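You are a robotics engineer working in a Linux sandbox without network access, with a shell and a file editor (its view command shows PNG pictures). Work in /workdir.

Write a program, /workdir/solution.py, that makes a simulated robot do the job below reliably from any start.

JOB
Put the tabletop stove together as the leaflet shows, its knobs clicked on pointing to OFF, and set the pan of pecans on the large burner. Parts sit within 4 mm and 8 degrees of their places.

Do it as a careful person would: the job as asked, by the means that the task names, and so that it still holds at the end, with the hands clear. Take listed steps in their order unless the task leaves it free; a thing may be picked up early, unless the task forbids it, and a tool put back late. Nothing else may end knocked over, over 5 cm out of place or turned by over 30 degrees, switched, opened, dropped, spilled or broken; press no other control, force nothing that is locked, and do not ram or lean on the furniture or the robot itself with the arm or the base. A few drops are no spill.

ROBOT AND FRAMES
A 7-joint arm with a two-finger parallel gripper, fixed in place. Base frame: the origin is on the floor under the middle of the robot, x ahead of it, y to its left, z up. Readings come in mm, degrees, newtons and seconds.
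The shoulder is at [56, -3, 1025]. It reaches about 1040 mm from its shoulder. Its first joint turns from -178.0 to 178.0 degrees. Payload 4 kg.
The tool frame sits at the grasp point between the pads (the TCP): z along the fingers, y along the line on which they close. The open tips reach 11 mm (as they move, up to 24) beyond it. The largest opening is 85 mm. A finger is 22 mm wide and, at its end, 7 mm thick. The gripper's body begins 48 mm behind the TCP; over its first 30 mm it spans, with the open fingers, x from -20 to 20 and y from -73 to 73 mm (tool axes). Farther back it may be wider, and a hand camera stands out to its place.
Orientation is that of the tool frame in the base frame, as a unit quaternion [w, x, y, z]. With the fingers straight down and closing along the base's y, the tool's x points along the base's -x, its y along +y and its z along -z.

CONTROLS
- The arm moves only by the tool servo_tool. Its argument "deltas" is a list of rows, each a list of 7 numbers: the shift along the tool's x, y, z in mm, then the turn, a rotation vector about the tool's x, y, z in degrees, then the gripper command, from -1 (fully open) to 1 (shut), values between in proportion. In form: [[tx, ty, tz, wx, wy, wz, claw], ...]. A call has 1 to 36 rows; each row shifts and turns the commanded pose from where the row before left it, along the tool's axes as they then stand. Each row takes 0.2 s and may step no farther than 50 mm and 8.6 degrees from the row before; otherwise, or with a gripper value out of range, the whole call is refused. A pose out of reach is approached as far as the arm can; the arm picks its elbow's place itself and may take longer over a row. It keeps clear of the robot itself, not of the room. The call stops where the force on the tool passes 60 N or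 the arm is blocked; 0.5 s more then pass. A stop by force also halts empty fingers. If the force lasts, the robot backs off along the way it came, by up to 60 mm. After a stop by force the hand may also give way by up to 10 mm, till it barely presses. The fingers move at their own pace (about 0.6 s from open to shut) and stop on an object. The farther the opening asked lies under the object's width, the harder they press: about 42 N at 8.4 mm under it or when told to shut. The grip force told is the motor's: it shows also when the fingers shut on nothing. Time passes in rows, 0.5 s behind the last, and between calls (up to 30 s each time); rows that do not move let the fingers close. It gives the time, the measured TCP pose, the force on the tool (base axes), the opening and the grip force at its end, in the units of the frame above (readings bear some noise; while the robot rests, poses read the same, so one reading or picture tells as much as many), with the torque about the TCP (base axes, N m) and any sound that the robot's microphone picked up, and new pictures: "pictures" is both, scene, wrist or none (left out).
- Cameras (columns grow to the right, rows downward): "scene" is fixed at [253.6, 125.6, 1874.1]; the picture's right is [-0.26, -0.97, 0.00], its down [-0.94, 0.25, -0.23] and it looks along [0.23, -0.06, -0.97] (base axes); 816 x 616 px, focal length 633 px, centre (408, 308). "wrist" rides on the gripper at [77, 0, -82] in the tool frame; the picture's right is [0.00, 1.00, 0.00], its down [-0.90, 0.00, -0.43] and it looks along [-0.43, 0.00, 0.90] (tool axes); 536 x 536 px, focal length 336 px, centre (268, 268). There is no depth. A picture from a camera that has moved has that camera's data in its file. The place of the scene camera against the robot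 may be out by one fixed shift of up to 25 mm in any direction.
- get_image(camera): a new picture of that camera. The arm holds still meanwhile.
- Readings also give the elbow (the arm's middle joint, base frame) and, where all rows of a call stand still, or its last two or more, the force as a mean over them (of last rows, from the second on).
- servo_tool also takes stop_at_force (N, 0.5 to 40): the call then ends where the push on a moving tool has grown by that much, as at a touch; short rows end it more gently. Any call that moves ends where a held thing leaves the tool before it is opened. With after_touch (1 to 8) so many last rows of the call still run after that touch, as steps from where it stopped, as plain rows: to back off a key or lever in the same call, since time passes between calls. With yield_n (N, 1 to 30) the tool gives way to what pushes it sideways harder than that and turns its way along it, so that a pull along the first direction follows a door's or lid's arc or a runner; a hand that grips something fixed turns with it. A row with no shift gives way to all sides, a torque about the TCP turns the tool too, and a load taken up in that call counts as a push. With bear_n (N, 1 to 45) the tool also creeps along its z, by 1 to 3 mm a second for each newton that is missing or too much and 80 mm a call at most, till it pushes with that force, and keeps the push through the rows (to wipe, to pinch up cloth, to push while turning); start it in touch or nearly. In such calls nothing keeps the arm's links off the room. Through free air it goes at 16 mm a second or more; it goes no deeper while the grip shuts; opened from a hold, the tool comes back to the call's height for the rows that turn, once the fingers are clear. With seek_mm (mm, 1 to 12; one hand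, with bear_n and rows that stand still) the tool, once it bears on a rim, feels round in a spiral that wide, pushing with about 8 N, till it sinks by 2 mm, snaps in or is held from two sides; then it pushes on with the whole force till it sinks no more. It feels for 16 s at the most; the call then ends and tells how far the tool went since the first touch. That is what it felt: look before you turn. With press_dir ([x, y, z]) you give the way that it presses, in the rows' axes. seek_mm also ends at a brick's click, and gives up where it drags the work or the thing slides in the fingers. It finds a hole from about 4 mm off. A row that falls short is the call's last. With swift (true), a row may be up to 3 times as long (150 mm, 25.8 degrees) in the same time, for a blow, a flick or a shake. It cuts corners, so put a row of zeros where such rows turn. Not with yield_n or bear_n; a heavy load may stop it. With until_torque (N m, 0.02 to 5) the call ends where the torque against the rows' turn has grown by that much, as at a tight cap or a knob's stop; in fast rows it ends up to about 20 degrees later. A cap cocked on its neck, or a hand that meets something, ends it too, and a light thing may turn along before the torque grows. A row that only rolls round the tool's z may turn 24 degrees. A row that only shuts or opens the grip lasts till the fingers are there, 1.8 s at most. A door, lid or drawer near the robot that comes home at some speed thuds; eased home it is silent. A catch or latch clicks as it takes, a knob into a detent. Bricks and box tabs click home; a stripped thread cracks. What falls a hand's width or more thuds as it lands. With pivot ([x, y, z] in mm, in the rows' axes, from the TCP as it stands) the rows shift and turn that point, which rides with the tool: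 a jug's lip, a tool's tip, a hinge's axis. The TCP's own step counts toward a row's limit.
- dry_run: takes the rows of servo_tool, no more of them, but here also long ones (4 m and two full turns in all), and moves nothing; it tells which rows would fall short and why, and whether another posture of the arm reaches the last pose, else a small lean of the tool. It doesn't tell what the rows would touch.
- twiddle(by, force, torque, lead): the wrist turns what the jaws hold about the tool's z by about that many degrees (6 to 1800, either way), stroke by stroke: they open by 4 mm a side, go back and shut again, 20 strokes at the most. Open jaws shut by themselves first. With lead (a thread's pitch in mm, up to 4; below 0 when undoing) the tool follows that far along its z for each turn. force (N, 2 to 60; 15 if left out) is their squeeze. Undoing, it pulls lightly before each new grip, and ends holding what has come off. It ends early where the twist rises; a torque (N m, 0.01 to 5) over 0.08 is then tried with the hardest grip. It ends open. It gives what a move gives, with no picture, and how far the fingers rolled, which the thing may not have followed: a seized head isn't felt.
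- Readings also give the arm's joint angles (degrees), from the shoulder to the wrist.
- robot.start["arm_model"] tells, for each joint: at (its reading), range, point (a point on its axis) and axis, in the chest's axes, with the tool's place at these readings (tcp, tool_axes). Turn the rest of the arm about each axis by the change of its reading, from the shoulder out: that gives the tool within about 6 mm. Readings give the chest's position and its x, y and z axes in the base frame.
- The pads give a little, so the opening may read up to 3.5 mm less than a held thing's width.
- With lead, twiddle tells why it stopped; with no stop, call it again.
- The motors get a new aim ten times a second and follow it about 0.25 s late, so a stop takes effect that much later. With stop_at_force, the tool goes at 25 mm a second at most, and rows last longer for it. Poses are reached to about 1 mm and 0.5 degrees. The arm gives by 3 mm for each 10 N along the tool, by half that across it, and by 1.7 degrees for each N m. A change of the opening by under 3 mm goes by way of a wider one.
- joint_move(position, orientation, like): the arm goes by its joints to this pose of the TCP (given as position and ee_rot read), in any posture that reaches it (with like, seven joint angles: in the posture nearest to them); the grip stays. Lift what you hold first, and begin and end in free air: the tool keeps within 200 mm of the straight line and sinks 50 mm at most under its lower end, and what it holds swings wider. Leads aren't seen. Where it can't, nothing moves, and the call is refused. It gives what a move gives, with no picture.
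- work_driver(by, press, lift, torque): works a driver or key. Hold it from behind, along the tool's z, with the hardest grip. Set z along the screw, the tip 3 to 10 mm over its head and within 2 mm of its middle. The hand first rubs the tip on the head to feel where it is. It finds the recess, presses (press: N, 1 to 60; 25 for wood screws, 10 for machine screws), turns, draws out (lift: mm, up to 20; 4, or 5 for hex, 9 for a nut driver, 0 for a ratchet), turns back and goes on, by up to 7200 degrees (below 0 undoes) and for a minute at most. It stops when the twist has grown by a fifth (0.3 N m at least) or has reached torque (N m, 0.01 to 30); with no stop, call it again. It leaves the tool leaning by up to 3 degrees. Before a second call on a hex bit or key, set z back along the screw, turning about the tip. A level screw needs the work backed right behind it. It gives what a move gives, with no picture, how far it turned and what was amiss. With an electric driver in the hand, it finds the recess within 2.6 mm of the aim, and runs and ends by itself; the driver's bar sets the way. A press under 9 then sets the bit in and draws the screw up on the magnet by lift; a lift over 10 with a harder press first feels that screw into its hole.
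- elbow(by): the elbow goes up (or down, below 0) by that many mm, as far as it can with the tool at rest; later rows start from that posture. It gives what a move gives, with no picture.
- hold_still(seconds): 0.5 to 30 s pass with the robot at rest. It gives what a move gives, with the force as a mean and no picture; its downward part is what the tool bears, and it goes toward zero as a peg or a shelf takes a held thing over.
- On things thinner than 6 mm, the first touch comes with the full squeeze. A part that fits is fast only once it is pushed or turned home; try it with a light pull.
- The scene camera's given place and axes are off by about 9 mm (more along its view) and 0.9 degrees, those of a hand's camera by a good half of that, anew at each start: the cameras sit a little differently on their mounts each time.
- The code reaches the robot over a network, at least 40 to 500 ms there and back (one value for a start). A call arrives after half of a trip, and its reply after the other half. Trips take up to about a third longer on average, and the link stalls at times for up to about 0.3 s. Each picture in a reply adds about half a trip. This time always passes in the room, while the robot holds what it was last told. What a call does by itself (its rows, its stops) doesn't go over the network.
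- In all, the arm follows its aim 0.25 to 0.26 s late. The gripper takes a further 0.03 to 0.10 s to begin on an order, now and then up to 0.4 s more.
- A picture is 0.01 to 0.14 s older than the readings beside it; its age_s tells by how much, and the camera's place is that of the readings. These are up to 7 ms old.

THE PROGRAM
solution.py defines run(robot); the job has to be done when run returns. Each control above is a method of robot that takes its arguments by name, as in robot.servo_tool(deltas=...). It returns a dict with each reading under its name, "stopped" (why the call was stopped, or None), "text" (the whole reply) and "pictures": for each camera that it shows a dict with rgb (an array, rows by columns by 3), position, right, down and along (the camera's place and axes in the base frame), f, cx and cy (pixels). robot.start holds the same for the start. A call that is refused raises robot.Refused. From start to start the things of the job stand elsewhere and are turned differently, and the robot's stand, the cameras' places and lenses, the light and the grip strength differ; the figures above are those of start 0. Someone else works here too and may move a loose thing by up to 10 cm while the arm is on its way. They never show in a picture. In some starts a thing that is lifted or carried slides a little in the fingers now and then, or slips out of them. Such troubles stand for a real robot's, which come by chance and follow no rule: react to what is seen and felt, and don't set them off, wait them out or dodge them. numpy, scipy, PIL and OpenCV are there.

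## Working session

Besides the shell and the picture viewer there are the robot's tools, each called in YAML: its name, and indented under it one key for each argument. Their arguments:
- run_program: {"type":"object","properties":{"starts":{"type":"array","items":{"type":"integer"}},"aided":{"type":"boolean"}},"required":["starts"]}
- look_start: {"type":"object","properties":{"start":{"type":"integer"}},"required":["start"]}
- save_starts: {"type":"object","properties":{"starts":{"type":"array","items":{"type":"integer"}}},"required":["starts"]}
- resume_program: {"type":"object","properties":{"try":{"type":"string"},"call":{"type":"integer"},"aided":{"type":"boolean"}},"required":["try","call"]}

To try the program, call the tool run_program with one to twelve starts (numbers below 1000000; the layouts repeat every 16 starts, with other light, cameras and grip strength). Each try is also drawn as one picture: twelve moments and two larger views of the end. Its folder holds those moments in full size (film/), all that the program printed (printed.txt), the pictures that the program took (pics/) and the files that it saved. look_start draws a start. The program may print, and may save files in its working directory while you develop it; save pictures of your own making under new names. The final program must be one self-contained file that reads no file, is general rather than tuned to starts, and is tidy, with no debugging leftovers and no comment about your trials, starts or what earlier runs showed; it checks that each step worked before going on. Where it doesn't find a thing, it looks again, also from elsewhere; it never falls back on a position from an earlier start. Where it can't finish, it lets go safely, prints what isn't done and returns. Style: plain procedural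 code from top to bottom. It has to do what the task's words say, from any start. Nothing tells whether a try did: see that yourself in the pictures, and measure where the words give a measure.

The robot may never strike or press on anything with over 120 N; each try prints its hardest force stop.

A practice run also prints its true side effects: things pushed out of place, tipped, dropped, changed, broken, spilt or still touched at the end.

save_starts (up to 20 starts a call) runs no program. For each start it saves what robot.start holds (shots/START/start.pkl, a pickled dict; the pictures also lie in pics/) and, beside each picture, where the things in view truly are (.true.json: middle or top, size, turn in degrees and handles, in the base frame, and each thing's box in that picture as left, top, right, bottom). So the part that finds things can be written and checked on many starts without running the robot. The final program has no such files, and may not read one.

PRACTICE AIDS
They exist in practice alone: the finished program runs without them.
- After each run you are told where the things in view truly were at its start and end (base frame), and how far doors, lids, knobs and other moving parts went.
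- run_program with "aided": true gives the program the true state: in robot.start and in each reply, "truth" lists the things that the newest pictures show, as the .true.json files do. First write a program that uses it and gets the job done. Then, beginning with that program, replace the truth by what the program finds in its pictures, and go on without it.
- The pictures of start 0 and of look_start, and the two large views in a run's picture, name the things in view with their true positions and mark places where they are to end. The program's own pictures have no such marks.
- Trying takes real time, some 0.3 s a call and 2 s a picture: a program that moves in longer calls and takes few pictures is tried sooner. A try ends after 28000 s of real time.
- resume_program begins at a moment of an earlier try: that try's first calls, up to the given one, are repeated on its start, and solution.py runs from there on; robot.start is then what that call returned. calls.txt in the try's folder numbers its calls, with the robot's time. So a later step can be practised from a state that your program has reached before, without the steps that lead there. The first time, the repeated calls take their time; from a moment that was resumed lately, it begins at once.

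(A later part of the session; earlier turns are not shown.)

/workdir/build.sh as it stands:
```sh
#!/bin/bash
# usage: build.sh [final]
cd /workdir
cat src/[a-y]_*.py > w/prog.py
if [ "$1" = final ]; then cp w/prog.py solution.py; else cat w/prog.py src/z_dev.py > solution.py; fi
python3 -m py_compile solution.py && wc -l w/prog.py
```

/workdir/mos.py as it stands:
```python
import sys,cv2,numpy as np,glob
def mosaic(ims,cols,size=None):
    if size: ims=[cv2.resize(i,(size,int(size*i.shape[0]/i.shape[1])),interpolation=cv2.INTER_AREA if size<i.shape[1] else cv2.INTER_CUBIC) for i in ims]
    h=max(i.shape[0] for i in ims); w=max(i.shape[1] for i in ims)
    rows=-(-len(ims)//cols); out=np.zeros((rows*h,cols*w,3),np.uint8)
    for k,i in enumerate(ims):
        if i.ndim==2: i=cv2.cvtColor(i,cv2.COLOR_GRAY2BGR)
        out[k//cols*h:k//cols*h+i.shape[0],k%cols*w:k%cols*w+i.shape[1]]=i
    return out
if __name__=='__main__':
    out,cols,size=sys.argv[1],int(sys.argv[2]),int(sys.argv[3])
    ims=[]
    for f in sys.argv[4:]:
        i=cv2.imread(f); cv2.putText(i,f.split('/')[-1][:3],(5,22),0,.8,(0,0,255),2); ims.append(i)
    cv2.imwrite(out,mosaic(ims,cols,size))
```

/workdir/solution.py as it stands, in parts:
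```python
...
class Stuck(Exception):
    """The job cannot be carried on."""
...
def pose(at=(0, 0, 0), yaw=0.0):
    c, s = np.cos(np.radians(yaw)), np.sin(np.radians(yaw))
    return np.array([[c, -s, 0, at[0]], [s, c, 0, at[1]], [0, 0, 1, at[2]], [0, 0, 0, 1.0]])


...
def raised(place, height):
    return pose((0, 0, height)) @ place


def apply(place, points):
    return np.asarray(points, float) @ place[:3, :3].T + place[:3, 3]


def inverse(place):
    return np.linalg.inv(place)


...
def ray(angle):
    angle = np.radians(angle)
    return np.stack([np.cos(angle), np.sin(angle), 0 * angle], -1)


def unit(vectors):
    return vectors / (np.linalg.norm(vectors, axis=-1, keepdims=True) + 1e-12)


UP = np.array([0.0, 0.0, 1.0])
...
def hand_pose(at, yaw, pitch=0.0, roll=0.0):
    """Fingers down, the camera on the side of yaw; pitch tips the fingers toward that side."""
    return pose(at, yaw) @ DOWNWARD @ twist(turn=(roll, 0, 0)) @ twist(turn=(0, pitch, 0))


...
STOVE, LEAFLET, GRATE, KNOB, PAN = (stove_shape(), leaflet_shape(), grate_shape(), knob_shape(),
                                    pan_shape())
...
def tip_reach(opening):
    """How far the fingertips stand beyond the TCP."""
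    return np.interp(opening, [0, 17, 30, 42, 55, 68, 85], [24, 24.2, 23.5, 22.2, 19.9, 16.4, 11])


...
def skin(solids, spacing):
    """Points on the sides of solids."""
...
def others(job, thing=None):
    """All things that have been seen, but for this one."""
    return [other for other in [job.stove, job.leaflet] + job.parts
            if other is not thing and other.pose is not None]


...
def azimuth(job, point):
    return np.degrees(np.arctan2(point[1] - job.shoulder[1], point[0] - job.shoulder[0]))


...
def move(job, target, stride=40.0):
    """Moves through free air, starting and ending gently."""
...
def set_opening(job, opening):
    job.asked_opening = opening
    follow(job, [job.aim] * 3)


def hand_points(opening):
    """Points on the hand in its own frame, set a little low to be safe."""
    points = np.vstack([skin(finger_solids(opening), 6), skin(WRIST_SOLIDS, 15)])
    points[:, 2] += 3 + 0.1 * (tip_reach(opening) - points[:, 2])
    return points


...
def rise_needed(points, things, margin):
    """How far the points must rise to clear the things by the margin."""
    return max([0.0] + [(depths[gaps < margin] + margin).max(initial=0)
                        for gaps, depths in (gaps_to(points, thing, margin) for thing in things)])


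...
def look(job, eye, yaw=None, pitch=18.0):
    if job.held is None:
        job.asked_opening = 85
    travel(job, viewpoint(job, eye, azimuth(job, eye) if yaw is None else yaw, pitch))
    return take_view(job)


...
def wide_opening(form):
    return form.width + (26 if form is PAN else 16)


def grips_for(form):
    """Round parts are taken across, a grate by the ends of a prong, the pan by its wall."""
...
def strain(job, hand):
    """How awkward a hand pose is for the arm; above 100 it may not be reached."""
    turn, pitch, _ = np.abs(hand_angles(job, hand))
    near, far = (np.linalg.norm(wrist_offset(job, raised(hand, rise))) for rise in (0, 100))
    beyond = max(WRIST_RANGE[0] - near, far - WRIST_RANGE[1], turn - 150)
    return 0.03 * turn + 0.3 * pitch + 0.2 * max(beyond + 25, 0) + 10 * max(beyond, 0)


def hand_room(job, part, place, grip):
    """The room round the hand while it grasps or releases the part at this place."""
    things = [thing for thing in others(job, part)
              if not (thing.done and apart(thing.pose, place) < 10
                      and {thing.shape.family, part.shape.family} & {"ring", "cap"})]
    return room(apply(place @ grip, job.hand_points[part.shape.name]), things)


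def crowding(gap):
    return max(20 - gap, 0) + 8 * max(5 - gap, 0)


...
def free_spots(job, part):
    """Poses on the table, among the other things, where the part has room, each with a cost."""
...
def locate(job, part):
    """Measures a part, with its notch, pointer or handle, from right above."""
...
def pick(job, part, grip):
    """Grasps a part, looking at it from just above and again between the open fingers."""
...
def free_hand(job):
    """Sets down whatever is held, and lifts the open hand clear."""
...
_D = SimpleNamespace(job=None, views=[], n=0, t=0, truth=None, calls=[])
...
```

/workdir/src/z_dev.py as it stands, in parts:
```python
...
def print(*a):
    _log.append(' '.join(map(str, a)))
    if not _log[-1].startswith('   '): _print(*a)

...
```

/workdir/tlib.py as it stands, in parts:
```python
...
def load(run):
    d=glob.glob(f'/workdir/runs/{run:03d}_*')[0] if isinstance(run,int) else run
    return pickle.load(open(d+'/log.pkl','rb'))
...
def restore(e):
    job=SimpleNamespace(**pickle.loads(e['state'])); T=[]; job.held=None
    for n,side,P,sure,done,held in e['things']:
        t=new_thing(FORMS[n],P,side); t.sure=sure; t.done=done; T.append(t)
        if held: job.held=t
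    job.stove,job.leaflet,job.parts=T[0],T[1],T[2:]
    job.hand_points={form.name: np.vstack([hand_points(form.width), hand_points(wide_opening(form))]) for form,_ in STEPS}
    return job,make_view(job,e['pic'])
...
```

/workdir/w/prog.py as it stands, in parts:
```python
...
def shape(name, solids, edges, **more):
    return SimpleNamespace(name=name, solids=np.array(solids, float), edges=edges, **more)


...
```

```bash
cd /workdir && cat src/e_job.py
```

```text
# ---------------------------------------------------------------- looking round

def face_table(job):
    """Brings the arm, elbow up and wrist in mid range, over the table in front of it."""
    hand = viewpoint(job, job.shoulder + (430, -30, 300), 0, 18)
    x, y, z, w = Rotation.from_matrix(hand[:3, :3]).as_quat().tolist()
    try:
        reply = job.robot.joint_move(position=hand[:3, 3].tolist(), orientation=[w, x, y, z],
                                     like=[0, 15, 0, 70, 0, 85, 0])
    except job.robot.Refused:
        return move(job, raised(job.aim, max(hand[2, 3] - job.aim[2, 3], 0)))
    take_readings(job, reply)
    job.aim = job.hand


def find_stove(job):
    """Looks down on the table in front of the robot until the stove shows."""
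    for x, y in ((430, -30), (430, 280), (430, -330), (620, 0)):
        eye = job.shoulder + (x, y, 300)
        view = look(job, eye, 0)
        for level in eye[2] - np.array([520, 460, 590]):
            seen = spot_stove(job, view, level)
            if seen.score > KEPT_SHARE:
                job.stove.pose, job.stove.sure = seen.pose, True
                return
    raise Stuck("the stove was not found")


def fit_mount(job, sights):
    """Fits the camera's place on the hand and the stove's pose to (view, points, pixels)."""
    start = job.stove.pose

    def errors(x):
        place, misses = start @ pose(x[6:9], x[9]), [x[:6] / (1, 1, 1, 0.15, 0.15, 0.15) / 4]
        for view, points, pixels in sights:
            view.camera = view.given @ twist(x[:3], x[3:6])
            misses.append((project(view, apply(place, points)) - pixels).ravel())
        return np.concatenate(misses)

    best = least_squares(errors, np.zeros(10), loss="soft_l1")
    job.mount, job.stove.pose = twist(best.x[:3], best.x[3:6]), start @ pose(best.x[6:9], best.x[9])
    return np.sqrt(np.mean(best.fun ** 2))


def calibrate(job):
    """Measures the stove from all round, and with it how the camera sits on the hand."""
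    sights, error = [], np.inf
    for turn, tilt in ((0, 10), (130, 35), (0, 42), (-130, 35)):
        middle = job.stove.pose[:3, 3]
        yaw = azimuth(job, middle) + turn
        view = look(job, apply(pose(middle, yaw), 290 * ray(90 - tilt)[[0, 2, 1]]), yaw, 25.5 - tilt)
        seen = stove_near(view, job.stove.pose, [], (10, 10, 10, 1, 1, 1))
        if seen.score > KEPT_SHARE:
            points = visible_edges(view, seen, [])[0]
            sights.append((view, points, project(view, apply(seen.pose, points))))
            error = fit_mount(job, sights)
    job.calibrated = len(sights) == 4 and error < 0.8
    job.table = job.stove.pose[2, 3] - STOVE_HEIGHT


def survey(job):
    """Finds the stove, then the leaflet and the parts beside and behind it."""
    for _ in range(3):
        job.mount = np.eye(4)
        find_stove(job)
        calibrate(job)
        if job.calibrated:
            break
    else:
        raise Stuck("the stove could not be measured")
    for x, y, yaw in ((100, -320, -90), (200, 0, 0), (100, 320, 90)):
        view = look(job, job.stove.pose[:3, 3] + (x, y, 420), yaw, 21)
        spot_leaflet(job, view)
        scan(job, view)
    for part in job.parts:
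        if not part.sure:
            search(job, part)
    job.table_points = np.vstack([apply(thing.pose, skin(thing.shape.solids[:1], 20))
                                  for thing in others(job)])


def search(job, part):
    """Looks over the table for a part, beginning where it was last seen."""
    middle = job.stove.pose[:3, 3]
    spots = [middle + (x, y, 300) for x in (-60, 250) for y in (-450, -150, 150, 450)]
    if part.pose is not None:
        spots.append(np.append(part.pose[:2, 3], middle[2] + 300))
        spots.sort(key=lambda spot: np.linalg.norm(spot[:2] - part.pose[:2, 3]))
    for spot in spots:
        scan(job, look(job, spot))
        if part.sure:
            return
    raise Stuck(f"the {part.shape.name} was not found")


def look_down_on(job, part, x=0, y=0):
    return look(job, part.pose[:3, 3] + (x, y, 170 + 1.4 * part.shape.radius))


def locate(job, part):
    """Measures a part, with its notch, pointer or handle, from right above."""
    for x, y in ((0, 0), (0, 0), (-30, 30), (30, -30), (-30, -30)):
        if not part.sure:
            search(job, part)
        before = part.pose
        view = look_down_on(job, part, x, y)
        scan(job, view)
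        if part.sure and apart(before, part.pose) < 20 and (
                part.shape.period != 360 or turn_to_mark(view, part, covers(job, part))):
            return
    raise Mishap(f"the {part.shape.name} could not be measured")


def review(job):
    """Checks from above that the stove and what has been put on it are where they should be."""
    before = job.stove.pose
    view = look(job, before[:3, 3] + (30, 0, 360))
    seen = stove_near(view, before, covers(job, job.stove), (10, 10, FIXED, FIXED, FIXED, 3))
    if seen.score < KEPT_SHARE:
        seen = spot_stove(job, view, before[2, 3])
    if seen.score > FOUND_SHARE and np.abs(steps_of([before, seen.pose])).max() > 3:
        job.stove.pose = seen.pose
    placed = [part for part in job.parts if part.done]
    for part in placed:
        part.pose = job.stove.pose @ inverse(before) @ part.pose
    for part in placed:
        covered = any(other.side == part.side and other.shape.family == COVERED_BY.get(part.shape.family)
                      for other in placed)
        if not covered and not stands_at(view, part, covers(job, part)):
            part.done = sits_at(job, look_down_on(job, part), part, part.pose)


# ---------------------------------------------------------------- handling a part

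APPROACH = 80.0
COVERED_BY = {"base": "ring", "ring": "cap", "cap": "grate", "grate": "pan"}


def stands_at(view, part, things):
    """Whether the picture shows the part where it is thought to be."""
    seen = new_thing(part.shape, part.pose)
    seen.score = measure(view, seen, things)
    part.score = seen.score
    return seen.score > KEPT_SHARE and apart(seen.pose, part.pose) < 4


def pick(job, part, grip):
    """Grasps a part, looking at it from just above and again between the open fingers."""
    form, planned = part.shape, part.pose
    gap = hand_room(job, part, planned, grip)[0]
    job.asked_opening = wide_opening(form)
    travel(job, raised(planned @ grip, APPROACH))
    scan(job, take_view(job))
    if not part.sure or np.abs(steps_of([planned, part.pose])).max() > 4:
        raise Mishap(f"the {form.name} has been moved")
    if hand_room(job, part, part.pose, grip)[0] < min(gap - 3, 3):
        raise Mishap(f"something has come too near the {form.name}")
    target = part.pose @ grip
    if feel(job, raised(target, 25), 5, 5) or feel(job, target, 5, 2.5):
        raise Mishap(f"the fingers met something on the way to the {form.name}")
    if part.tries <= 3 and not stands_at(take_view(job), part, covers(job, part)):
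        raise Mishap(f"the {form.name} is not between the fingers")
    set_opening(job, 0)
    if not gripping(job, part):
        raise Mishap(f"the fingers did not close on the {form.name}")
    job.held, job.grip = part, inverse(part.pose) @ job.hand
    job.grip = job.grip @ pose((0, (inverse(job.grip) @ grip)[1, 3], 0))


def measure_held(job, view):
    """Finds how the part now lies in the fingers; tells whether it showed."""
    part, things = job.held, covers(job, job.held)
    pads = job.hand @ pose((0, 0, tip_reach(job.opening) - 6))
    fits = [new_thing(part.shape, part.pose)]
    for sag in (-8, -6, -4, -2, 0, 2, 4, 6, 8) if part.shape is GRATE else (0,):
        slides = [pads @ twist((x, 0, z), (sag, turn, 0)) @ inverse(pads) @ part.pose
                  for x in range(-12, 13, 2) for z in range(-4, 11, 2) for turn in range(-18, 19, 3)]
        fits.append(new_thing(part.shape, best_pose(view, part, things, slides)))
    slack = (4, 1, 4, 4, 4, 3) if part.shape is GRATE else (4, 1, 4, 1.5, 4, FIXED)
    for fit in fits:
        fit.score = fit_edges(view, fit, things, slack, (5, 3, 2, 1.5),
                              frame=inverse(fit.pose) @ pads)
    fit = max(fits, key=lambda fit: fit.score + 0.05 * (fit is fits[0]))
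    part.score = fit.score
    if fit.score < KEPT_SHARE:
        return False
    if part.shape is KNOB:
        turn_to_mark(view, fit, things)
    part.pose, job.grip = fit.pose, inverse(fit.pose) @ job.hand
    return True


def bring_above(job, goal):
    """Holds the part level right above its goal, allowing for any slide in the fingers.
    The pan sags a little and rights itself when it is set down."""
    part = job.held
    above = raised(goal, part.shape.entry + 22)
    for _ in range(3):
        travel(job, above @ job.grip)
        if part.shape is not PAN and not measure_held(job, take_view(job)):
            raise Mishap(f"the {part.shape.name} does not lie right in the fingers")
        if np.abs(steps_of([part.pose, above])).max() < 4:
            break
    if hand_room(job, part, goal, job.grip)[0] < 0.5 or strain(job, goal @ job.grip) > 150:
        raise Mishap(f"the {part.shape.name} has slid too far in the fingers")
    move(job, raised(goal, part.shape.entry + 8) @ job.grip)


def lower(job, goal):
    """Lowers the held part until it bears; tells whether it has gone home."""
    part, form, job.heard = job.held, job.held.shape, ""
    feel(job, raised(goal, -8) @ job.grip, 6 if form.period == 0 else 9, 1.6)
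    if form is not KNOB:
        return part.pose[2, 3] - goal[2, 3] < (form.entry if form is PAN else 3.5)
    if "snap" not in job.heard:
        feel(job, raised(job.aim, -8), 14, 0.7)
    return "snap" in job.heard


def release(job):
    part, job.held = job.held, None
    set_opening(job, wide_opening(part.shape))
    move(job, raised(job.aim, APPROACH))


def sits_at(job, view, part, goal):
    """Measures a part that has been let go; tells whether it is at its goal."""
    form, things = part.shape, covers(job, part)
    tilt = 1 if form is PAN else 4
    slack = (4, 4, 4, tilt, tilt, 4 if form.radius > 50 else FIXED)
    near = [pose((x, y, 0)) @ goal for x in range(-14, 15, 2) for y in range(-14, 15, 2)]
    fits = [new_thing(form, place)
            for place in (goal, part.pose, best_pose(view, new_thing(form, goal), things, near))]
    for fit in fits:
        fit.score = fit_edges(view, fit, things, slack, (5, 3, 2, 1.5))
    fit = max(fits, key=lambda fit: fit.score)
    part.score = fit.score
    part.sure = fit.score > KEPT_SHARE
    if not part.sure or (form is KNOB and not turn_to_mark(view, fit, things)):
        return False
    part.pose = fit.pose
    miss = steps_of([place @ pose(UP * form.level) for place in (goal, fit.pose)])[0]
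    return np.linalg.norm(miss[:3]) < 2.8 and np.abs(miss[3:5 if form is PAN else 6]).max() < 5


def set_aside(job, goal=None):
    """Puts what the hand holds down on a free spot of the table."""
    part = job.held
    if goal is None:
        goal = best_goal(job, part, job.grip, free_spots(job, part), 150)[0]
    if goal is None:
        raise Stuck(f"there is no room to put the {part.shape.name} down")
    travel(job, raised(goal, 45) @ job.grip)
    feel(job, raised(goal, -10) @ job.grip, 7, 2)
    release(job)
    part.pose = goal


def clear_way(job, part, blocker):
    """Moves a loose part that lies over or against the one that is wanted."""
    locate(job, blocker)
    plan = plan_grasp(job, blocker, free_spots(job, blocker))
    if plan is None or hand_room(job, blocker, blocker.pose, plan[0])[0] < 0:
        raise Mishap(f"the {blocker.shape.name} cannot be moved off the {part.shape.name}")
    pick(job, blocker, plan[0])
    set_aside(job, plan[1])


def take_nearer_twin(job, part):
    """Grates and knobs are alike: lets the one that lies nearer go to this side."""
    seat = seat_of(job, part)
    for twin in job.parts:
        if (twin.shape is part.shape and twin.sure and part.sure and not twin.done
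                and apart(twin.pose, seat) < apart(part.pose, seat)):
            part.pose, twin.pose = twin.pose, part.pose


def put_in_place(job, part):
    """Takes a part from where it lies to its place and checks that it sits there."""
    form = part.shape
    take_nearer_twin(job, part)
    locate(job, part)
    grip, goal = plan_grasp(job, part, goals_for(job, part))
    loose = [other for other in job.parts if other is not part and other.sure and not other.done]
    gap, blocker = room(apply(part.pose, skin(form.solids, 6)) + UP * 8, loose)
    if gap < 1:
        return clear_way(job, part, blocker)
    gap, blocker = hand_room(job, part, part.pose, grip)
    if gap < 2 and any(blocker is other for other in loose):
        return clear_way(job, part, blocker)
    if gap < -3:
        raise Mishap(f"the {form.name} lies too near the {blocker.shape.name}")
    if strain(job, part.pose @ grip) > 200:
        raise Mishap(f"the {form.name} lies out of reach")

    pick(job, part, grip)
    for _ in range(3):
        bring_above(job, goal)
        if lower(job, goal):
            break
    else:
        raise Mishap(f"the {form.name} does not go home")
    release(job)
    part.done = (sits_at(job, take_view(job), part, goal)
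                 or sits_at(job, look_down_on(job, part), part, goal))
    if not part.done:
        raise Mishap(f"the {form.name} does not sit right")


def free_hand(job):
    """Sets down whatever is held, and lifts the open hand clear."""
    if job.held is not None:
        set_aside(job)
    if job.asked_opening == 0:
        set_opening(job, min(job.opening + 20, 85))
    if job.table is not None and job.aim[2, 3] < job.table + 170:
        move(job, raised(job.aim, job.table + 170 - job.aim[2, 3]))


# ---------------------------------------------------------------- the job

def new_job(robot):
    start = robot.start
    job = SimpleNamespace(robot=robot, held=None, grip=None, heard="", asked_opening=85,
                          table=None, mount=np.eye(4), calibrated=False, wood_warmth=None,
                          stove=new_thing(STOVE), leaflet=new_thing(LEAFLET),
                          parts=[new_thing(form, side=side) for form, side in STEPS])
    take_readings(job, start)
    job.aim = job.hand
    job.shoulder = np.add(start["chest position"], (*start["arm_model"]["point"][0][:2], 0))
    job.lens = inverse(job.hand) @ camera_pose(start["pictures"]["wrist"])
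    job.hand_points = {form.name: np.vstack([hand_points(form.width),
                                             hand_points(wide_opening(form))])
                       for form, _ in STEPS}
    return job


def assemble(job):
    """Puts the parts in place in the leaflet's order, beginning a step again if it goes wrong."""
    doubtful = False
    for _ in range(60):
        try:
            free_hand(job)
            if doubtful or all(part.done for part in job.parts):
                doubtful = False
                review(job)
            part = next((part for part in job.parts if not part.done), None)
            if part is None:
                return
            part.tries += 1
            if part.tries > 10:
                raise Stuck(f"the {part.shape.name} could not be put in its place")
            put_in_place(job, part)
        except Mishap as mishap:
            print(f"Again: {mishap}.")
            doubtful = True
    raise Stuck("too much went wrong")


def let_go(job):
    """Leaves the hand empty and clear; if there is no free spot, sets things down where it is."""
    try:
        free_hand(job)
    except (Stuck, Mishap):
        if job.held is not None:
            feel(job, raised(job.aim, job.table - 10 - job.held.pose[2, 3]), 7, 4)
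            release(job)


def run(robot):
    job = new_job(robot)
    try:
        face_table(job)
        survey(job)
        assemble(job)
        print("The stove is together and the pan stands on the large burner.")
    except (Stuck, Mishap, robot.Refused) as trouble:
        print(f"Stopped: {trouble}.")
        with suppress(Mishap, robot.Refused):
            let_go(job)
        print("Not in place:", ", ".join(part.shape.name for part in job.parts if not part.done))
```

```bash
cd /workdir && cat src/z_dev.py tlib.py show.py odd.py; ls runs
```

```text
# ================================================================ development hooks (not in the final file)
import pickle as _pk, time as _tm, sys as _sy
np.set_printoptions(precision=1, suppress=True, linewidth=200)
_D = SimpleNamespace(job=None, views=[], n=0, t=0, truth=None, calls=[])

_log = []
_print = print
def print(*a):
    _log.append(' '.join(map(str, a)))
    if not _log[-1].startswith('   '): _print(*a)

def _wrap(name, show=None):
    f = globals()[name]
    def g(*a, **k):
        r = f(*a, **k)
        if show:
            m = show(r, *a, **k)
            if m: print(f'   [{_D.n} t={_D.t:.0f} v{len(_D.views)-1}] {name}', m)
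        return r
    globals()[name] = g

def _p(P): return None if P is None else f'{P[:3,3]} h{heading(P):.1f} l{lean(P):.1f}'

class _Rec:
    def __init__(s, robot): s._r = robot; s.start = robot.start; s.Refused = robot.Refused
    def __getattr__(s, name):
        def call(**k):
            r = getattr(s._r, name)(**k); _D.n += 1; _D.t = r.get('t', _D.t)
            _D.calls.append((name, k, {q: v for q, v in r.items() if q != 'pictures'}))
            if r.get('stopped') and 'as much as was asked' not in r['stopped'] or r.get('heard'):
                print(f'   [{_D.n} t={_D.t:.0f}] !', r.get('stopped'), r.get('heard'), r.get('position'), r.get('opening'), r.get('contact_force'))
            if name == 'get_image':
                j = _D.job
                _D.views.append(dict(pic=r['pictures']['wrist'], truth=r.get('truth'), n=_D.n, caller=[_sy._getframe(i).f_code.co_name for i in range(2, 7)],
                    state=_pk.dumps({q: v for q, v in vars(j).items() if q not in ('robot', 'hand_points', 'stove', 'leaflet', 'parts', 'held')}),
                    things=[(t.shape.name, t.side, t.pose, t.sure, t.done, t is j.held) for t in [j.stove, j.leaflet] + j.parts]))
            return r
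        return call

def _nj(r, *a): _D.job = r
_wrap('new_job', _nj)
_wrap('calibrate', lambda r, j: f'{_p(j.stove.pose)} mount {j.mount[:3,3]} {j.calibrated}')
_wrap('survey', lambda r, j: '\n' + '\n'.join(f'      {t.shape.name} {_p(t.pose)} {t.score:.2f}' for t in [j.leaflet] + j.parts))
_wrap('search', lambda r, j, p: f'{p.shape.name} {_p(p.pose)}')
_wrap('plan_grasp', lambda r, j, p, g: r and f'{p.shape.name} {_p(p.pose)} pick {hand_angles(j, p.pose @ r[0])} room {hand_room(j, p, p.pose, r[0])[0]:.0f} strain {strain(j, p.pose @ r[0]):.0f} | place {hand_angles(j, r[1] @ r[0])} room {hand_room(j, p, r[1], r[0])[0]:.0f} strain {strain(j, r[1] @ r[0]):.0f}')
def _pk_(r, j, p, g): _D.grip = g
_wrap('pick', _pk_)
_wrap('measure_held', lambda r, j, v: f'{r} sc {j.held.score:.2f} slide {steps_of([inverse(_D.grip), inverse(j.grip)])[0]} op {j.opening}')
_wrap('lower', lambda r, j, g: f'{j.held.pose[2,3]-g[2,3]:.1f} {r} off {steps_of([g, j.held.pose])[0]} {j.heard}')
_wrap('stands_at', lambda r, v, p, t: f'{r} sc {p.score:.2f} {p.shape.name}')
_wrap('stove_near', lambda r, *a: f'sc {r.score:.2f} {_p(r.pose)}')
_wrap('spot_stove', lambda r, *a: f'sc {r.score:.2f} {_p(r.pose)}')
_wrap('review', lambda r, j: f'{_p(j.stove.pose)} {[int(p.done) for p in j.parts]}')
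_wrap('sits_at', lambda r, j, v, p, g: f'{r} sc {p.score:.2f} {steps_of([g, p.pose])[0]} {p.shape.name}')
_wrap('set_aside', lambda r, j, *a: 'done')
_run = run

def run(robot):
    t0 = _tm.process_time()
    try:
        _run(_Rec(robot))
    finally:
        print('calls', _D.n, 'views', len(_D.views), 'sim time', _D.t, 'cpu', round(_tm.process_time() - t0))
        open('dev.txt', 'w').write('\n'.join(_log) + '\n')
        _pk.dump(dict(views=_D.views, calls=_D.calls), open('log.pkl', 'wb'))
import sys,pickle,time,numpy as np,cv2
sys.path.insert(0,'/workdir/w')
from prog import *
from mos import mosaic
np.set_printoptions(precision=2,suppress=True,linewidth=200)
def newjob():
    job=SimpleNamespace(mount=np.eye(4),calibrated=False,wood_warmth=None,held=None,table=None,opening=85)
    job.stove=new_thing(STOVE); job.leaflet=new_thing(LEAFLET)
    job.parts=[new_thing(f,None,s) for f,s in STEPS]
    return job
def logview(job,l):
    q=l['ee_rot']; job.hand=pose(l['position']); job.hand[:3,:3]=Rotation.from_quat([q[1],q[2],q[3],q[0]]).as_matrix(); job.opening=l['opening']
    return make_view(job,l['pic'])
def draw(view,things,s=2,crop=None,extra=None):
    im=cv2.resize(np.clip(view.rgb,0,255).astype(np.uint8)[...,::-1],None,fx=s,fy=s,interpolation=cv2.INTER_CUBIC)
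    allp=[]
    for t in things:
        if t.pose is None: continue
        if t.shape.edges is None: P=skin(t.shape.solids,10)
        else:
            P=visible_edges(view,t,[o for o in things if o.pose is not None])[0]
            if t.shape is STOVE: P=np.vstack([P,STOVE.rim[:,:3]])
        if len(P)==0: continue
        uv=project(view,apply(t.pose,P)); 
        if crop is t: allp=uv
        for q in uv:
            if abs(q).max()<2000: cv2.circle(im,tuple(int(v) for v in((q+.5)*s-.5)*8),7,(0,0,255),-1,cv2.LINE_AA,3)
    if crop is not None and len(allp):
        lo=np.clip(allp.min(0)-20,0,535)*s; hi=np.clip(allp.max(0)+20,0,535)*s
        im=im[int(lo[1]):int(hi[1]),int(lo[0]):int(hi[0])]
    return im

def calib(job,L,n):
    V=[logview(job,l) for l in L[:n]]
    x=[x for x in L[0]['truth'] if 'tabletop' in x['name']][0]
    job.stove.pose=pose((*x['centre'][:2],806),x['yaw']+90); job.stove.sure=True
    ms=(4,4,4,.5,.5,.5)
    fit_edges(V,job.stove,[],(10,10,10,1e-3,1e-3,2),(10,6),edges=np.vstack([STOVE.rim,STOVE.edges]),mount_slack=ms)
    fit_edges(V,job.stove,[],(10,10,10,1e-3,1e-3,2),(4,2,1.5),mount_slack=ms)
    job.mount=inverse(V[0].given)@V[0].camera; job.calibrated=True; job.table=job.stove.pose[2,3]-66
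def truth_pose(t):
    n=t['name']; c=np.array(t['centre'],float); y=t['yaw']
    if 'pan' in n: c=c-57.5*ray(y)
    if 'base' in n: y-=90
    if 'knob' in n or 'tabletop' in n: y+=90
    return pose((c[0],c[1],t['foot_top_z'][0]+(66 if 'tabletop' in n else 0)),y)
def compare(part,truth):
    T=[truth_pose(t) for t in truth if t['name'].endswith(part.shape.name)]
    if not T: return None
    P=min(T,key=lambda P:apart(P,part.pose)); per=getattr(part.shape,'period',360)
    return np.array([*(part.pose[:3,3]-P[:3,3]),wrap(heading(part.pose)-heading(P),per) if per else 0])
import glob
def load(run):
    d=glob.glob(f'/workdir/runs/{run:03d}_*')[0] if isinstance(run,int) else run
    return pickle.load(open(d+'/log.pkl','rb'))
FORMS={f.name:f for f in [STOVE,LEAFLET]+[f for f,_ in STEPS]}
def restore(e):
    job=SimpleNamespace(**pickle.loads(e['state'])); T=[]; job.held=None
    for n,side,P,sure,done,held in e['things']:
        t=new_thing(FORMS[n],P,side); t.sure=sure; t.done=done; T.append(t)
        if held: job.held=t
    job.stove,job.leaflet,job.parts=T[0],T[1],T[2:]
    job.hand_points={form.name: np.vstack([hand_points(form.width), hand_points(wide_opening(form))]) for form,_ in STEPS}
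    return job,make_view(job,e['pic'])
def blurred(e,s,rng=np.random.default_rng(0)):
    if not s: return e
    lin=(np.asarray(e['pic']['rgb'],np.float32)/255)**2.2
    out=cv2.GaussianBlur(lin,(0,0),s)**(1/2.2)*255+rng.normal(0,1.0,lin.shape)
    return dict(e,pic=dict(e['pic'],rgb=np.clip(out.round(),0,255).astype(np.uint8)))
from tlib import *
# show.py rundir cols size idx...
L=load('/workdir/runs/'+sys.argv[1])['views']; ims=[]
for i in map(int,sys.argv[4:]):
    job,v=restore(L[i]); im=draw(v,others(job),2 if int(sys.argv[3])>540 else 1); cv2.putText(im,f"{i} {L[i]['caller'][:2]}",(4,16),0,.5,(0,255,0)); ims.append(im)
cv2.imwrite('w/o.png',mosaic(ims,int(sys.argv[2]),int(sys.argv[3])))
import sys,glob,re,os,numpy as np
for d in sorted(glob.glob(f'/workdir/runs/{int(sys.argv[1]):03d}_*')):
    print('==',d.split('/')[-1]); part=''
    for l in open(d+('/dev.txt' if os.path.exists(d+'/dev.txt') else '/printed.txt')):
        l=l.rstrip(); m=re.search(r'plan_grasp (.*?) \[',l)
        if m: part=m.group(1)
        show=not l.startswith('   ') and not l.startswith('The stove') and not l.startswith('calls') or ' search ' in l or (' ! ' in l and 'snap' not in l) or "False" in l or 'set_aside' in l
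        m=re.search(r'slide \[(.*?)\]',l)
        if m and len(sys.argv)>2:
            v=np.array(m.group(1).split(),float); show|=bool(abs(v[:5]).max()>float(sys.argv[2]))
        m=re.search(r'lower (\S+)',l)
        if m: show|=abs(float(m.group(1)))>2.5
        if show: print(f'{part[:18]:18s}',l.strip()[:170])
002_start2
003_start6
004_start7
005_start9
006_start5
007_start5
008_start0
009_start0
010_start1
010_start2
010_start3
010_start4
010_start5
010_start6
010_start7
010_start8
011_start10
011_start11
011_start12
011_start13
011_start14
011_start15
011_start9
014_start10
014_start112
014_start121
014_start122
014_start13
014_start130
014_start139
014_start14
```

```bash
cd /workdir && python3 show.py 014_start112 4 400 34 35 36 37 38 39 40 41 && grep -n "small burner cap" -A3 runs/014_start112/dev.txt | head -80
```

```text
14:      small burner cap [ 625.  -352.7  740.6] h-0.0 l0.0 0.00
15-      grate [ 792.5 -377.8  740.6] h35.0 l0.0 0.00
16-      grate [673.  330.  740.6] h9.2 l0.0 0.00
17-      knob [ 471.4 -348.9  740.6] h0.0 l0.0 0.00
--
45:   [104 t=266 v33] plan_grasp small burner cap [ 625.1 -352.7  740.6] h0.0 l0.0 pick [ 2. -0. -0.] room 33 strain 1 | place [ 1.4 -0.  -0. ] room 100 strain 0
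46:   [109 t=277 v35] stands_at True sc 0.80 small burner cap
47-   [111 t=282] ! stopped in row 13: the held thing left the tool; the commanded pose is now the measured one thud [623.9, -352.8, 899.8] 0.0 [0.5, -0.5, 0.0]
48:Again: the small burner cap has slipped out of the fingers.
49-   [115 t=290 v36] stove_near sc 0.91 [513.5 -39.4 806.6] h0.7 l0.0
50-   [115 t=290 v36] stands_at True sc 0.79 small flame ring
51-   [115 t=290 v36] stands_at True sc 0.76 large burner cap
--
53:   [117 t=295 v37] search small burner cap [ 580.3 -385.   740.6] h-0.0 l0.0
54:   [119 t=301 v38] plan_grasp small burner cap [ 580.2 -385.   740.6] h-0.0 l0.0 pick [6.5 0.  0. ] room 58 strain 0 | place [ 1.4 -0.  -0. ] room 100 strain 0
55:   [124 t=312 v40] stands_at False sc 0.39 small burner cap
56:Again: the small burner cap is not between the fingers.
57-   [127 t=321 v41] stove_near sc 0.93 [513.7 -39.8 806.6] h0.7 l0.0
58-   [127 t=321 v41] stands_at True sc 0.81 small flame ring
59-   [127 t=321 v41] stands_at True sc 0.77 large burner cap
--
61:   [129 t=327 v42] plan_grasp small burner cap [ 579.4 -385.7  740.6] h0.0 l0.0 pick [ 6.6  0.  -0. ] room 59 strain 0 | place [ 1.4 -0.  -0. ] room 100 strain 0
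62:   [134 t=338 v44] stands_at False sc 0.34 small burner cap
63:Again: the small burner cap is not between the fingers.
64-   [137 t=347 v45] stove_near sc 0.92 [513.8 -39.1 806.6] h0.7 l0.0
65-   [137 t=347 v45] stands_at True sc 0.78 small flame ring
66-   [137 t=347 v45] stands_at True sc 0.80 large burner cap
--
68:   [141 t=357 v47] search small burner cap [ 579.9 -385.3  740.6] h0.0 l0.0
69:   [143 t=363 v48] plan_grasp small burner cap [ 579.9 -384.8  740.6] h0.0 l0.0 pick [ 6.5 -0.  -0. ] room 59 strain 0 | place [ 1.4 -0.  -0. ] room 100 strain 0
70-   [152 t=385 v50] measure_held True sc 0.86 slide [-2.3  2.  -4.9 -0.4 -0.3  0.3] op 45.5
71-   [156 t=389 v51] measure_held True sc 0.85 slide [-2.4  2.3 -5.3 -0.4 -0.2  0.3] op 45.5
72-   [158 t=394 v51] lower 1.2 True off [-0.2 -0.1  1.2 -0.1 -0.2  0.2] 
73:   [161 t=398 v52] sits_at True sc 0.80 [-0.4 -0.3  1.1 -1.  -1.7  0. ] small burner cap
74-   [163 t=404 v53] plan_grasp grate [673.1 329.8 740.6] h9.2 l0.0 pick [69.3 -0.   0. ] room 100 strain 2 | place [-12.5  -0.   -0. ] room 100 strain 0
75-   [168 t=418 v55] stands_at True sc 0.76 grate
76-   [173 t=430 v56] measure_held True sc 0.88 slide [-1.2 -0.4 -2.2  0.   0.9 -0. ] op 48.8
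```

View /workdir/w/o.png

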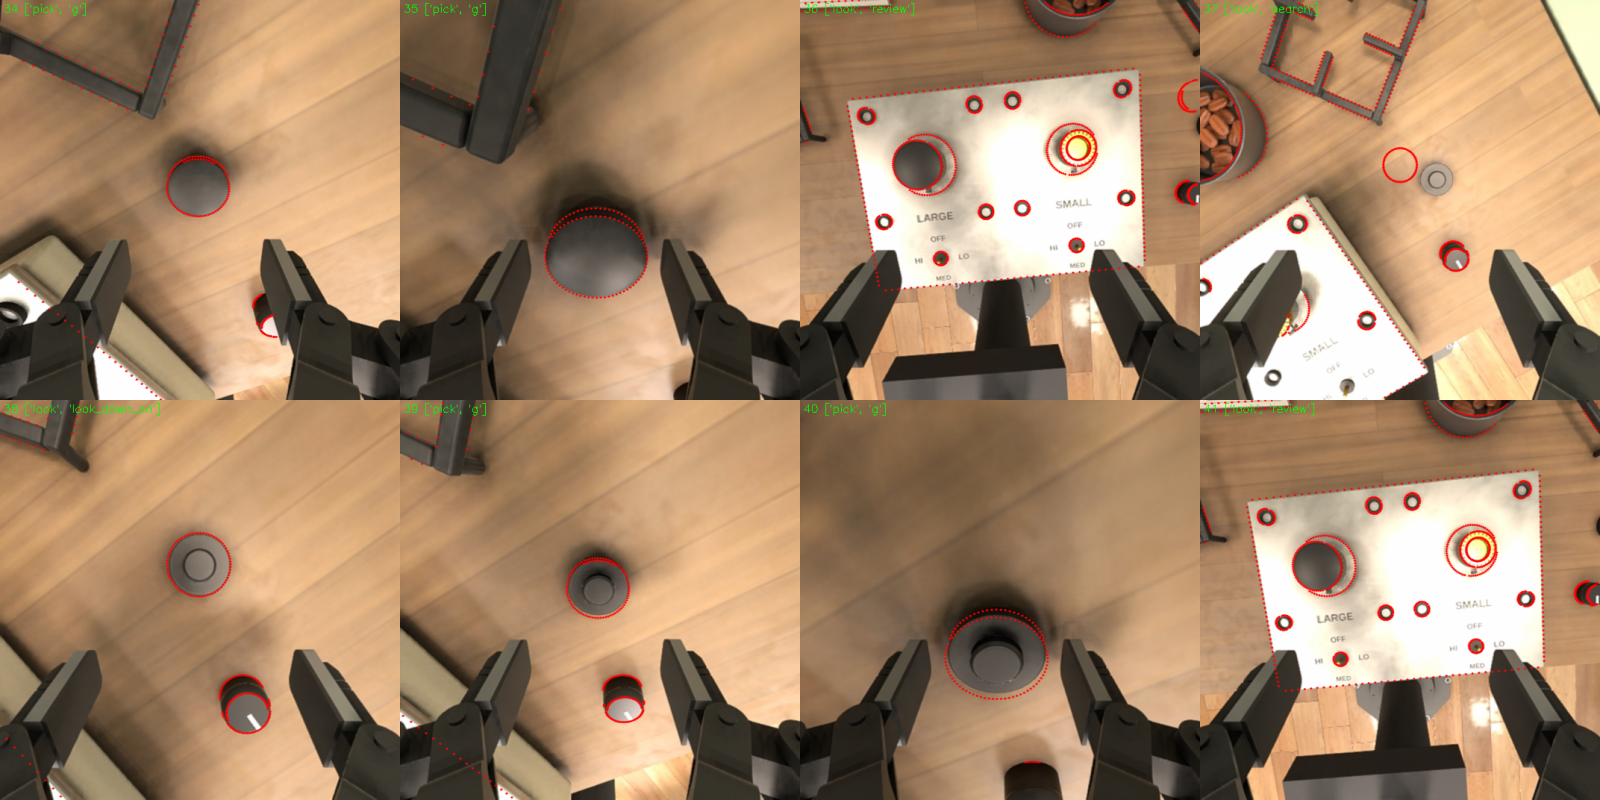

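View /workdir/start0/pics/000_scene.png

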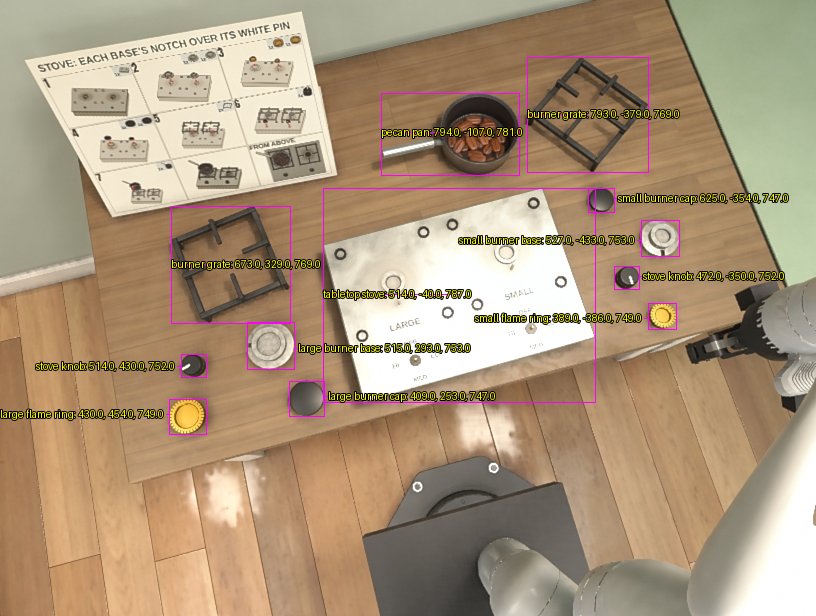

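```bash
cd /workdir && cat > t_slips.py <<'E'
from tlib import *
import glob,os
for d in sorted(glob.glob('runs/0*')):
    if not os.path.exists(d+'/log.pkl'): continue
    try: L=load(d); V=L['views']; C=L['calls']
    except Exception as e: continue
    for i,(name,k,r) in enumerate(C):
        if r.get('stopped') and 'left the tool' in r['stopped']:
            n=i+1
            before=[v for v in V if v['n']<=n][-1]
            P=np.array(r['position'])
            held=None
            job,_=restore(before)
            part=next(p for p in job.parts if not p.done)
            out=None
            for v in V:
                if v['n']>n and v['truth']:
                    T=[t for t in v['truth'] if t['name'].endswith(part.shape.name)]
                    T=[t for t in T if np.linalg.norm(np.array(t['centre'][:2])-P[:2])<220]
                    if T:
                        out=min(T,key=lambda t:np.linalg.norm(np.array(t['centre'][:2])-P[:2])); break
            print(d[5:],part.shape.name,P.round(), '->', out and (np.array(out['centre']), 'tilt',out.get('tilt'),'d',round(np.linalg.norm(np.array(out['centre'][:2])-P[:2]))), r.get('heard'))
E
python3 t_slips.py; python3 - <<'E'
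import pickle
L=pickle.load(open('/workdir/runs/014_start112/log.pkl','rb'))
for t in L['views'][38]['truth']: print(t)
E
```

```text
010_start1 large flame ring [501. 398. 872.] -> (array([487., 427., 749.]), 'tilt', 0, 'd', 32) None
010_start1 grate [672. 239. 895.] -> (array([721., 251., 769.]), 'tilt', 0, 'd', 50) None
010_start2 grate [606. 324. 942.] -> (array([620., 362., 769.]), 'tilt', 0, 'd', 41) thud
010_start5 grate [ 660. -486.  924.] -> (array([ 683., -478.,  769.]), 'tilt', 0, 'd', 25) None
011_start10 pan [486. 382. 945.] -> None thud
011_start11 large flame ring [383. 417. 856.] -> (array([374., 425., 749.]), 'tilt', 0, 'd', 12) None
011_start11 large burner cap [287. 391. 848.] -> (array([279., 391., 747.]), 'tilt', 0, 'd', 8) None
014_start10 knob [342. 150. 878.] -> (array([342., 219., 752.]), 'tilt', 0, 'd', 68) thud
014_start112 small burner cap [ 624. -353.  900.] -> (array([ 580., -386.,  747.]), 'tilt', 180, 'd', 55) thud
014_start121 small flame ring [ 467. -224.  890.] -> (array([ 467., -315.,  749.]), 'tilt', 0, 'd', 91) thud
014_start121 large burner cap [418. 160. 897.] -> (array([392., 252., 747.]), 'tilt', 0, 'd', 96) thud
014_start121 large burner cap [444.  80. 896.] -> (array([433., 172., 747.]), 'tilt', 0, 'd', 92) thud
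014_start139 large burner cap [339. 300. 896.] -> (array([262., 338., 747.]), 'tilt', 0, 'd', 86) thud
014_start139 pan [ 656. -147.  915.] -> (array([ 695., -141.,  781.]), 'tilt', 0, 'd', 40) None
{'name': 'tabletop stove', 'centre': [514.0, -40.0, 787.0], 'size': [400.0, 280.0, 94.0], 'yaw': -89.0, 'tilt': 0, 'foot_top_z': [740.0, 834.0]}
{'name': 'large burner base', 'centre': [553.0, 61.0, 819.0], 'size': [81.0, 82.0, 26.0], 'yaw': -90.0, 'tilt': 0, 'foot_top_z': [806.0, 832.0]}
{'name': 'large flame ring', 'centre': [553.0, 60.0, 835.0], 'size': [58.0, 58.0, 18.0], 'yaw': -76.0, 'tilt': 0, 'foot_top_z': [826.0, 844.0]}
{'name': 'large burner cap', 'centre': [553.0, 61.0, 845.0], 'size': [60.0, 60.0, 15.0], 'yaw': -124.0, 'tilt': 0, 'foot_top_z': [838.0, 853.0]}
{'name': 'burner grate', 'centre': [673.0, 329.0, 769.0], 'size': [158.0, 158.0, 58.0], 'yaw': 9.0, 'tilt': 0, 'foot_top_z': [740.0, 798.0]}
{'name': 'small burner base', 'centre': [556.0, -140.0, 819.0], 'size': [67.0, 68.0, 26.0], 'yaw': -89.0, 'tilt': 0, 'foot_top_z': [806.0, 832.0]}
{'name': 'small flame ring', 'centre': [556.0, -139.0, 835.0], 'size': [44.0, 44.0, 18.0], 'yaw': 145.0, 'tilt': 0, 'foot_top_z': [826.0, 844.0]}
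{'name': 'small burner cap', 'centre': [580.0, -386.0, 747.0], 'size': [46.0, 46.0, 15.0], 'yaw': -35.0, 'tilt': 180, 'foot_top_z': [740.0, 755.0]}
{'name': 'burner grate', 'centre': [793.0, -379.0, 769.0], 'size': [158.0, 158.0, 58.0], 'yaw': -55.0, 'tilt': 0, 'foot_top_z': [740.0, 798.0]}
{'name': 'pecan pan', 'centre': [794.0, -107.0, 781.0], 'size': [257.0, 142.0, 82.0], 'yaw': 93.0, 'tilt': 0, 'foot_top_z': [740.0, 822.0], 'handles': [[789.0, -35.0, 805.0]]}
{'name': 'stove knob', 'centre': [514.0, 430.0, 752.0], 'size': [38.0, 38.0, 24.0], 'yaw': 18.0, 'tilt': 0, 'foot_top_z': [740.0, 764.0]}
{'name': 'stove knob', 'centre': [472.0, -350.0, 752.0], 'size': [38.0, 38.0, 24.0], 'yaw': 89.0, 'tilt': 0, 'foot_top_z': [740.0, 764.0]}
```

```bash
cd /workdir && mkdir -p dev && cat > dev/drops.py <<'E'

# ---- data collection: drop parts in odd attitudes and photograph them
def assemble(job):
    rng = np.random.default_rng(int(abs(job.stove.pose[0, 3]) * 1000) % 100000)
    order = [job.parts[i] for i in rng.permutation([0, 1, 2, 3, 4, 5, 8, 9])] + [job.parts[6 + rng.integers(2)]]
    for part in order:
        try:
            free_hand(job)
            locate(job, part)
            form = part.shape
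            mode = rng.choice(['flip', 'side', 'stove', 'near'], p=[.4, .25, .2, .15])
            if form is GRATE: mode = 'stove'
            gs = grips_for(form)
            if mode == 'flip':
                gs = [hand_pose(UP * (form.tips - 3 + 11 * .5), a, -30) @ pose((0, 0, 2 - tip_reach(form.width))) for a in range(0, 360, 10)]
            else:
                gs = gs[:len(gs) // 7]
            grip = min(gs, key=lambda g: strain(job, part.pose @ g) + crowding(hand_room(job, part, part.pose, g)[0]))
            part.tries = 9
            pick(job, part, grip)
            spots = free_spots(job, part)
            at = spots[rng.integers(min(len(spots), 10))][0][:3, 3]
            pitch = {'flip': rng.uniform(95, 110), 'side': rng.uniform(55, 85), 'stove': rng.uniform(0, 25), 'near': rng.uniform(0, 30)}[mode]
            if mode == 'stove':
                at = apply(job.stove.pose, (rng.uniform(-110, 110), rng.uniform(-170, 170), 0))
                if form is GRATE: at = apply(job.stove.pose, (rng.uniform(-20, 60), rng.choice([-1, 1]) * rng.uniform(170, 215), 0))
            if mode == 'near':
                o = [p for p in job.parts if p is not part and p.sure and p.shape is not PAN]
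                o = o[rng.integers(len(o))]
                d = unit((job.stove.pose[:3, 3] + (100, 0, 0) - o.pose[:3, 3]) * (1, 1, 0))
                at = o.pose[:3, 3] + d * (min(o.shape.radius, 79) + .3 * form.radius)
            move(job, raised(job.aim, 200))
            best = None
            for turn in (0, 30, -30, 60, -60, 90, -90):
                hand = hand_pose(at, azimuth(job, at) + turn, pitch)
                body = np.vstack([hand_points(wide_opening(form)), apply(inverse(job.grip), skin(form.solids, 10))])
                pts = apply(hand, body)
                up = max(rise_needed(pts, others(job, part), 20), job.table + 20 - pts[:, 2].min()) + (0 if mode != 'stove' else 20)
                hand = raised(hand, up)
                c = up + strain(job, hand)
                if best is None or c < best[0]: best = c, hand
            hand = best[1]
            move(job, raised(hand, max(job.table + 260 - hand[2, 3], 0)))
            move(job, hand)
            job.held = None
            set_opening(job, 85)
            move(job, raised(job.aim, max(job.table + 260 - hand[2, 3], 10)))
            part.pose, part.sure, part.done = pose((*at[:2], job.table)), False, True
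            look(job, np.append(at[:2], job.table + 366))
            T = [t for t in _D.views[-1]['truth'] if t['name'].endswith(form.name)]
            T = [t for t in T if not any(p is not part and p.shape is form and np.linalg.norm(p.pose[:2, 3] - t['centre'][:2]) < 15 for p in job.parts)]
            if not T:
                print('DROP', mode, form.name, 'lost'); continue
            t = min(T, key=lambda t: np.linalg.norm(at[:2] - t['centre'][:2]))
            c = np.array(t['centre'], float)
            print('DROP', mode, form.name, 'view', len(_D.views) - 1, 'pitch', round(pitch), 'z', round(hand[2, 3] - job.table), c, 'tilt', t['tilt'], 'went', round(np.linalg.norm(at[:2] - c[:2])))
            _D.views[-1]['drop'] = (job.parts.index(part), t, mode)
            part.pose = pose((c[0], c[1], t['foot_top_z'][1] - form.solids[:, 6].max()), t['yaw'])
            dist = 170 + 1.4 * form.radius
            look(job, c + (0, 0, dist))
            for turn in (0, 120, -120):
                yaw = azimuth(job, c) + turn
                look(job, apply(pose(c, yaw), dist * ray(90 - 28)[[0, 2, 1]]), yaw, 18 - 28)
            part.sure = True
        except Mishap as m:
            print('mishap', m)
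            part.done = True
    raise Stuck('end')
E
cat > dbuild.sh <<'E'
#!/bin/bash
cd /workdir; ./build.sh; for f in "$@"; do cat dev/$f.py >> solution.py; done; python3 -m py_compile solution.py
E
chmod +x dbuild.sh; sed -i 's/job.parts.index(part)/[p is part for p in job.parts].index(True)/' dev/drops.py; ./dbuild.sh drops
```

```text
1314 w/prog.py
```

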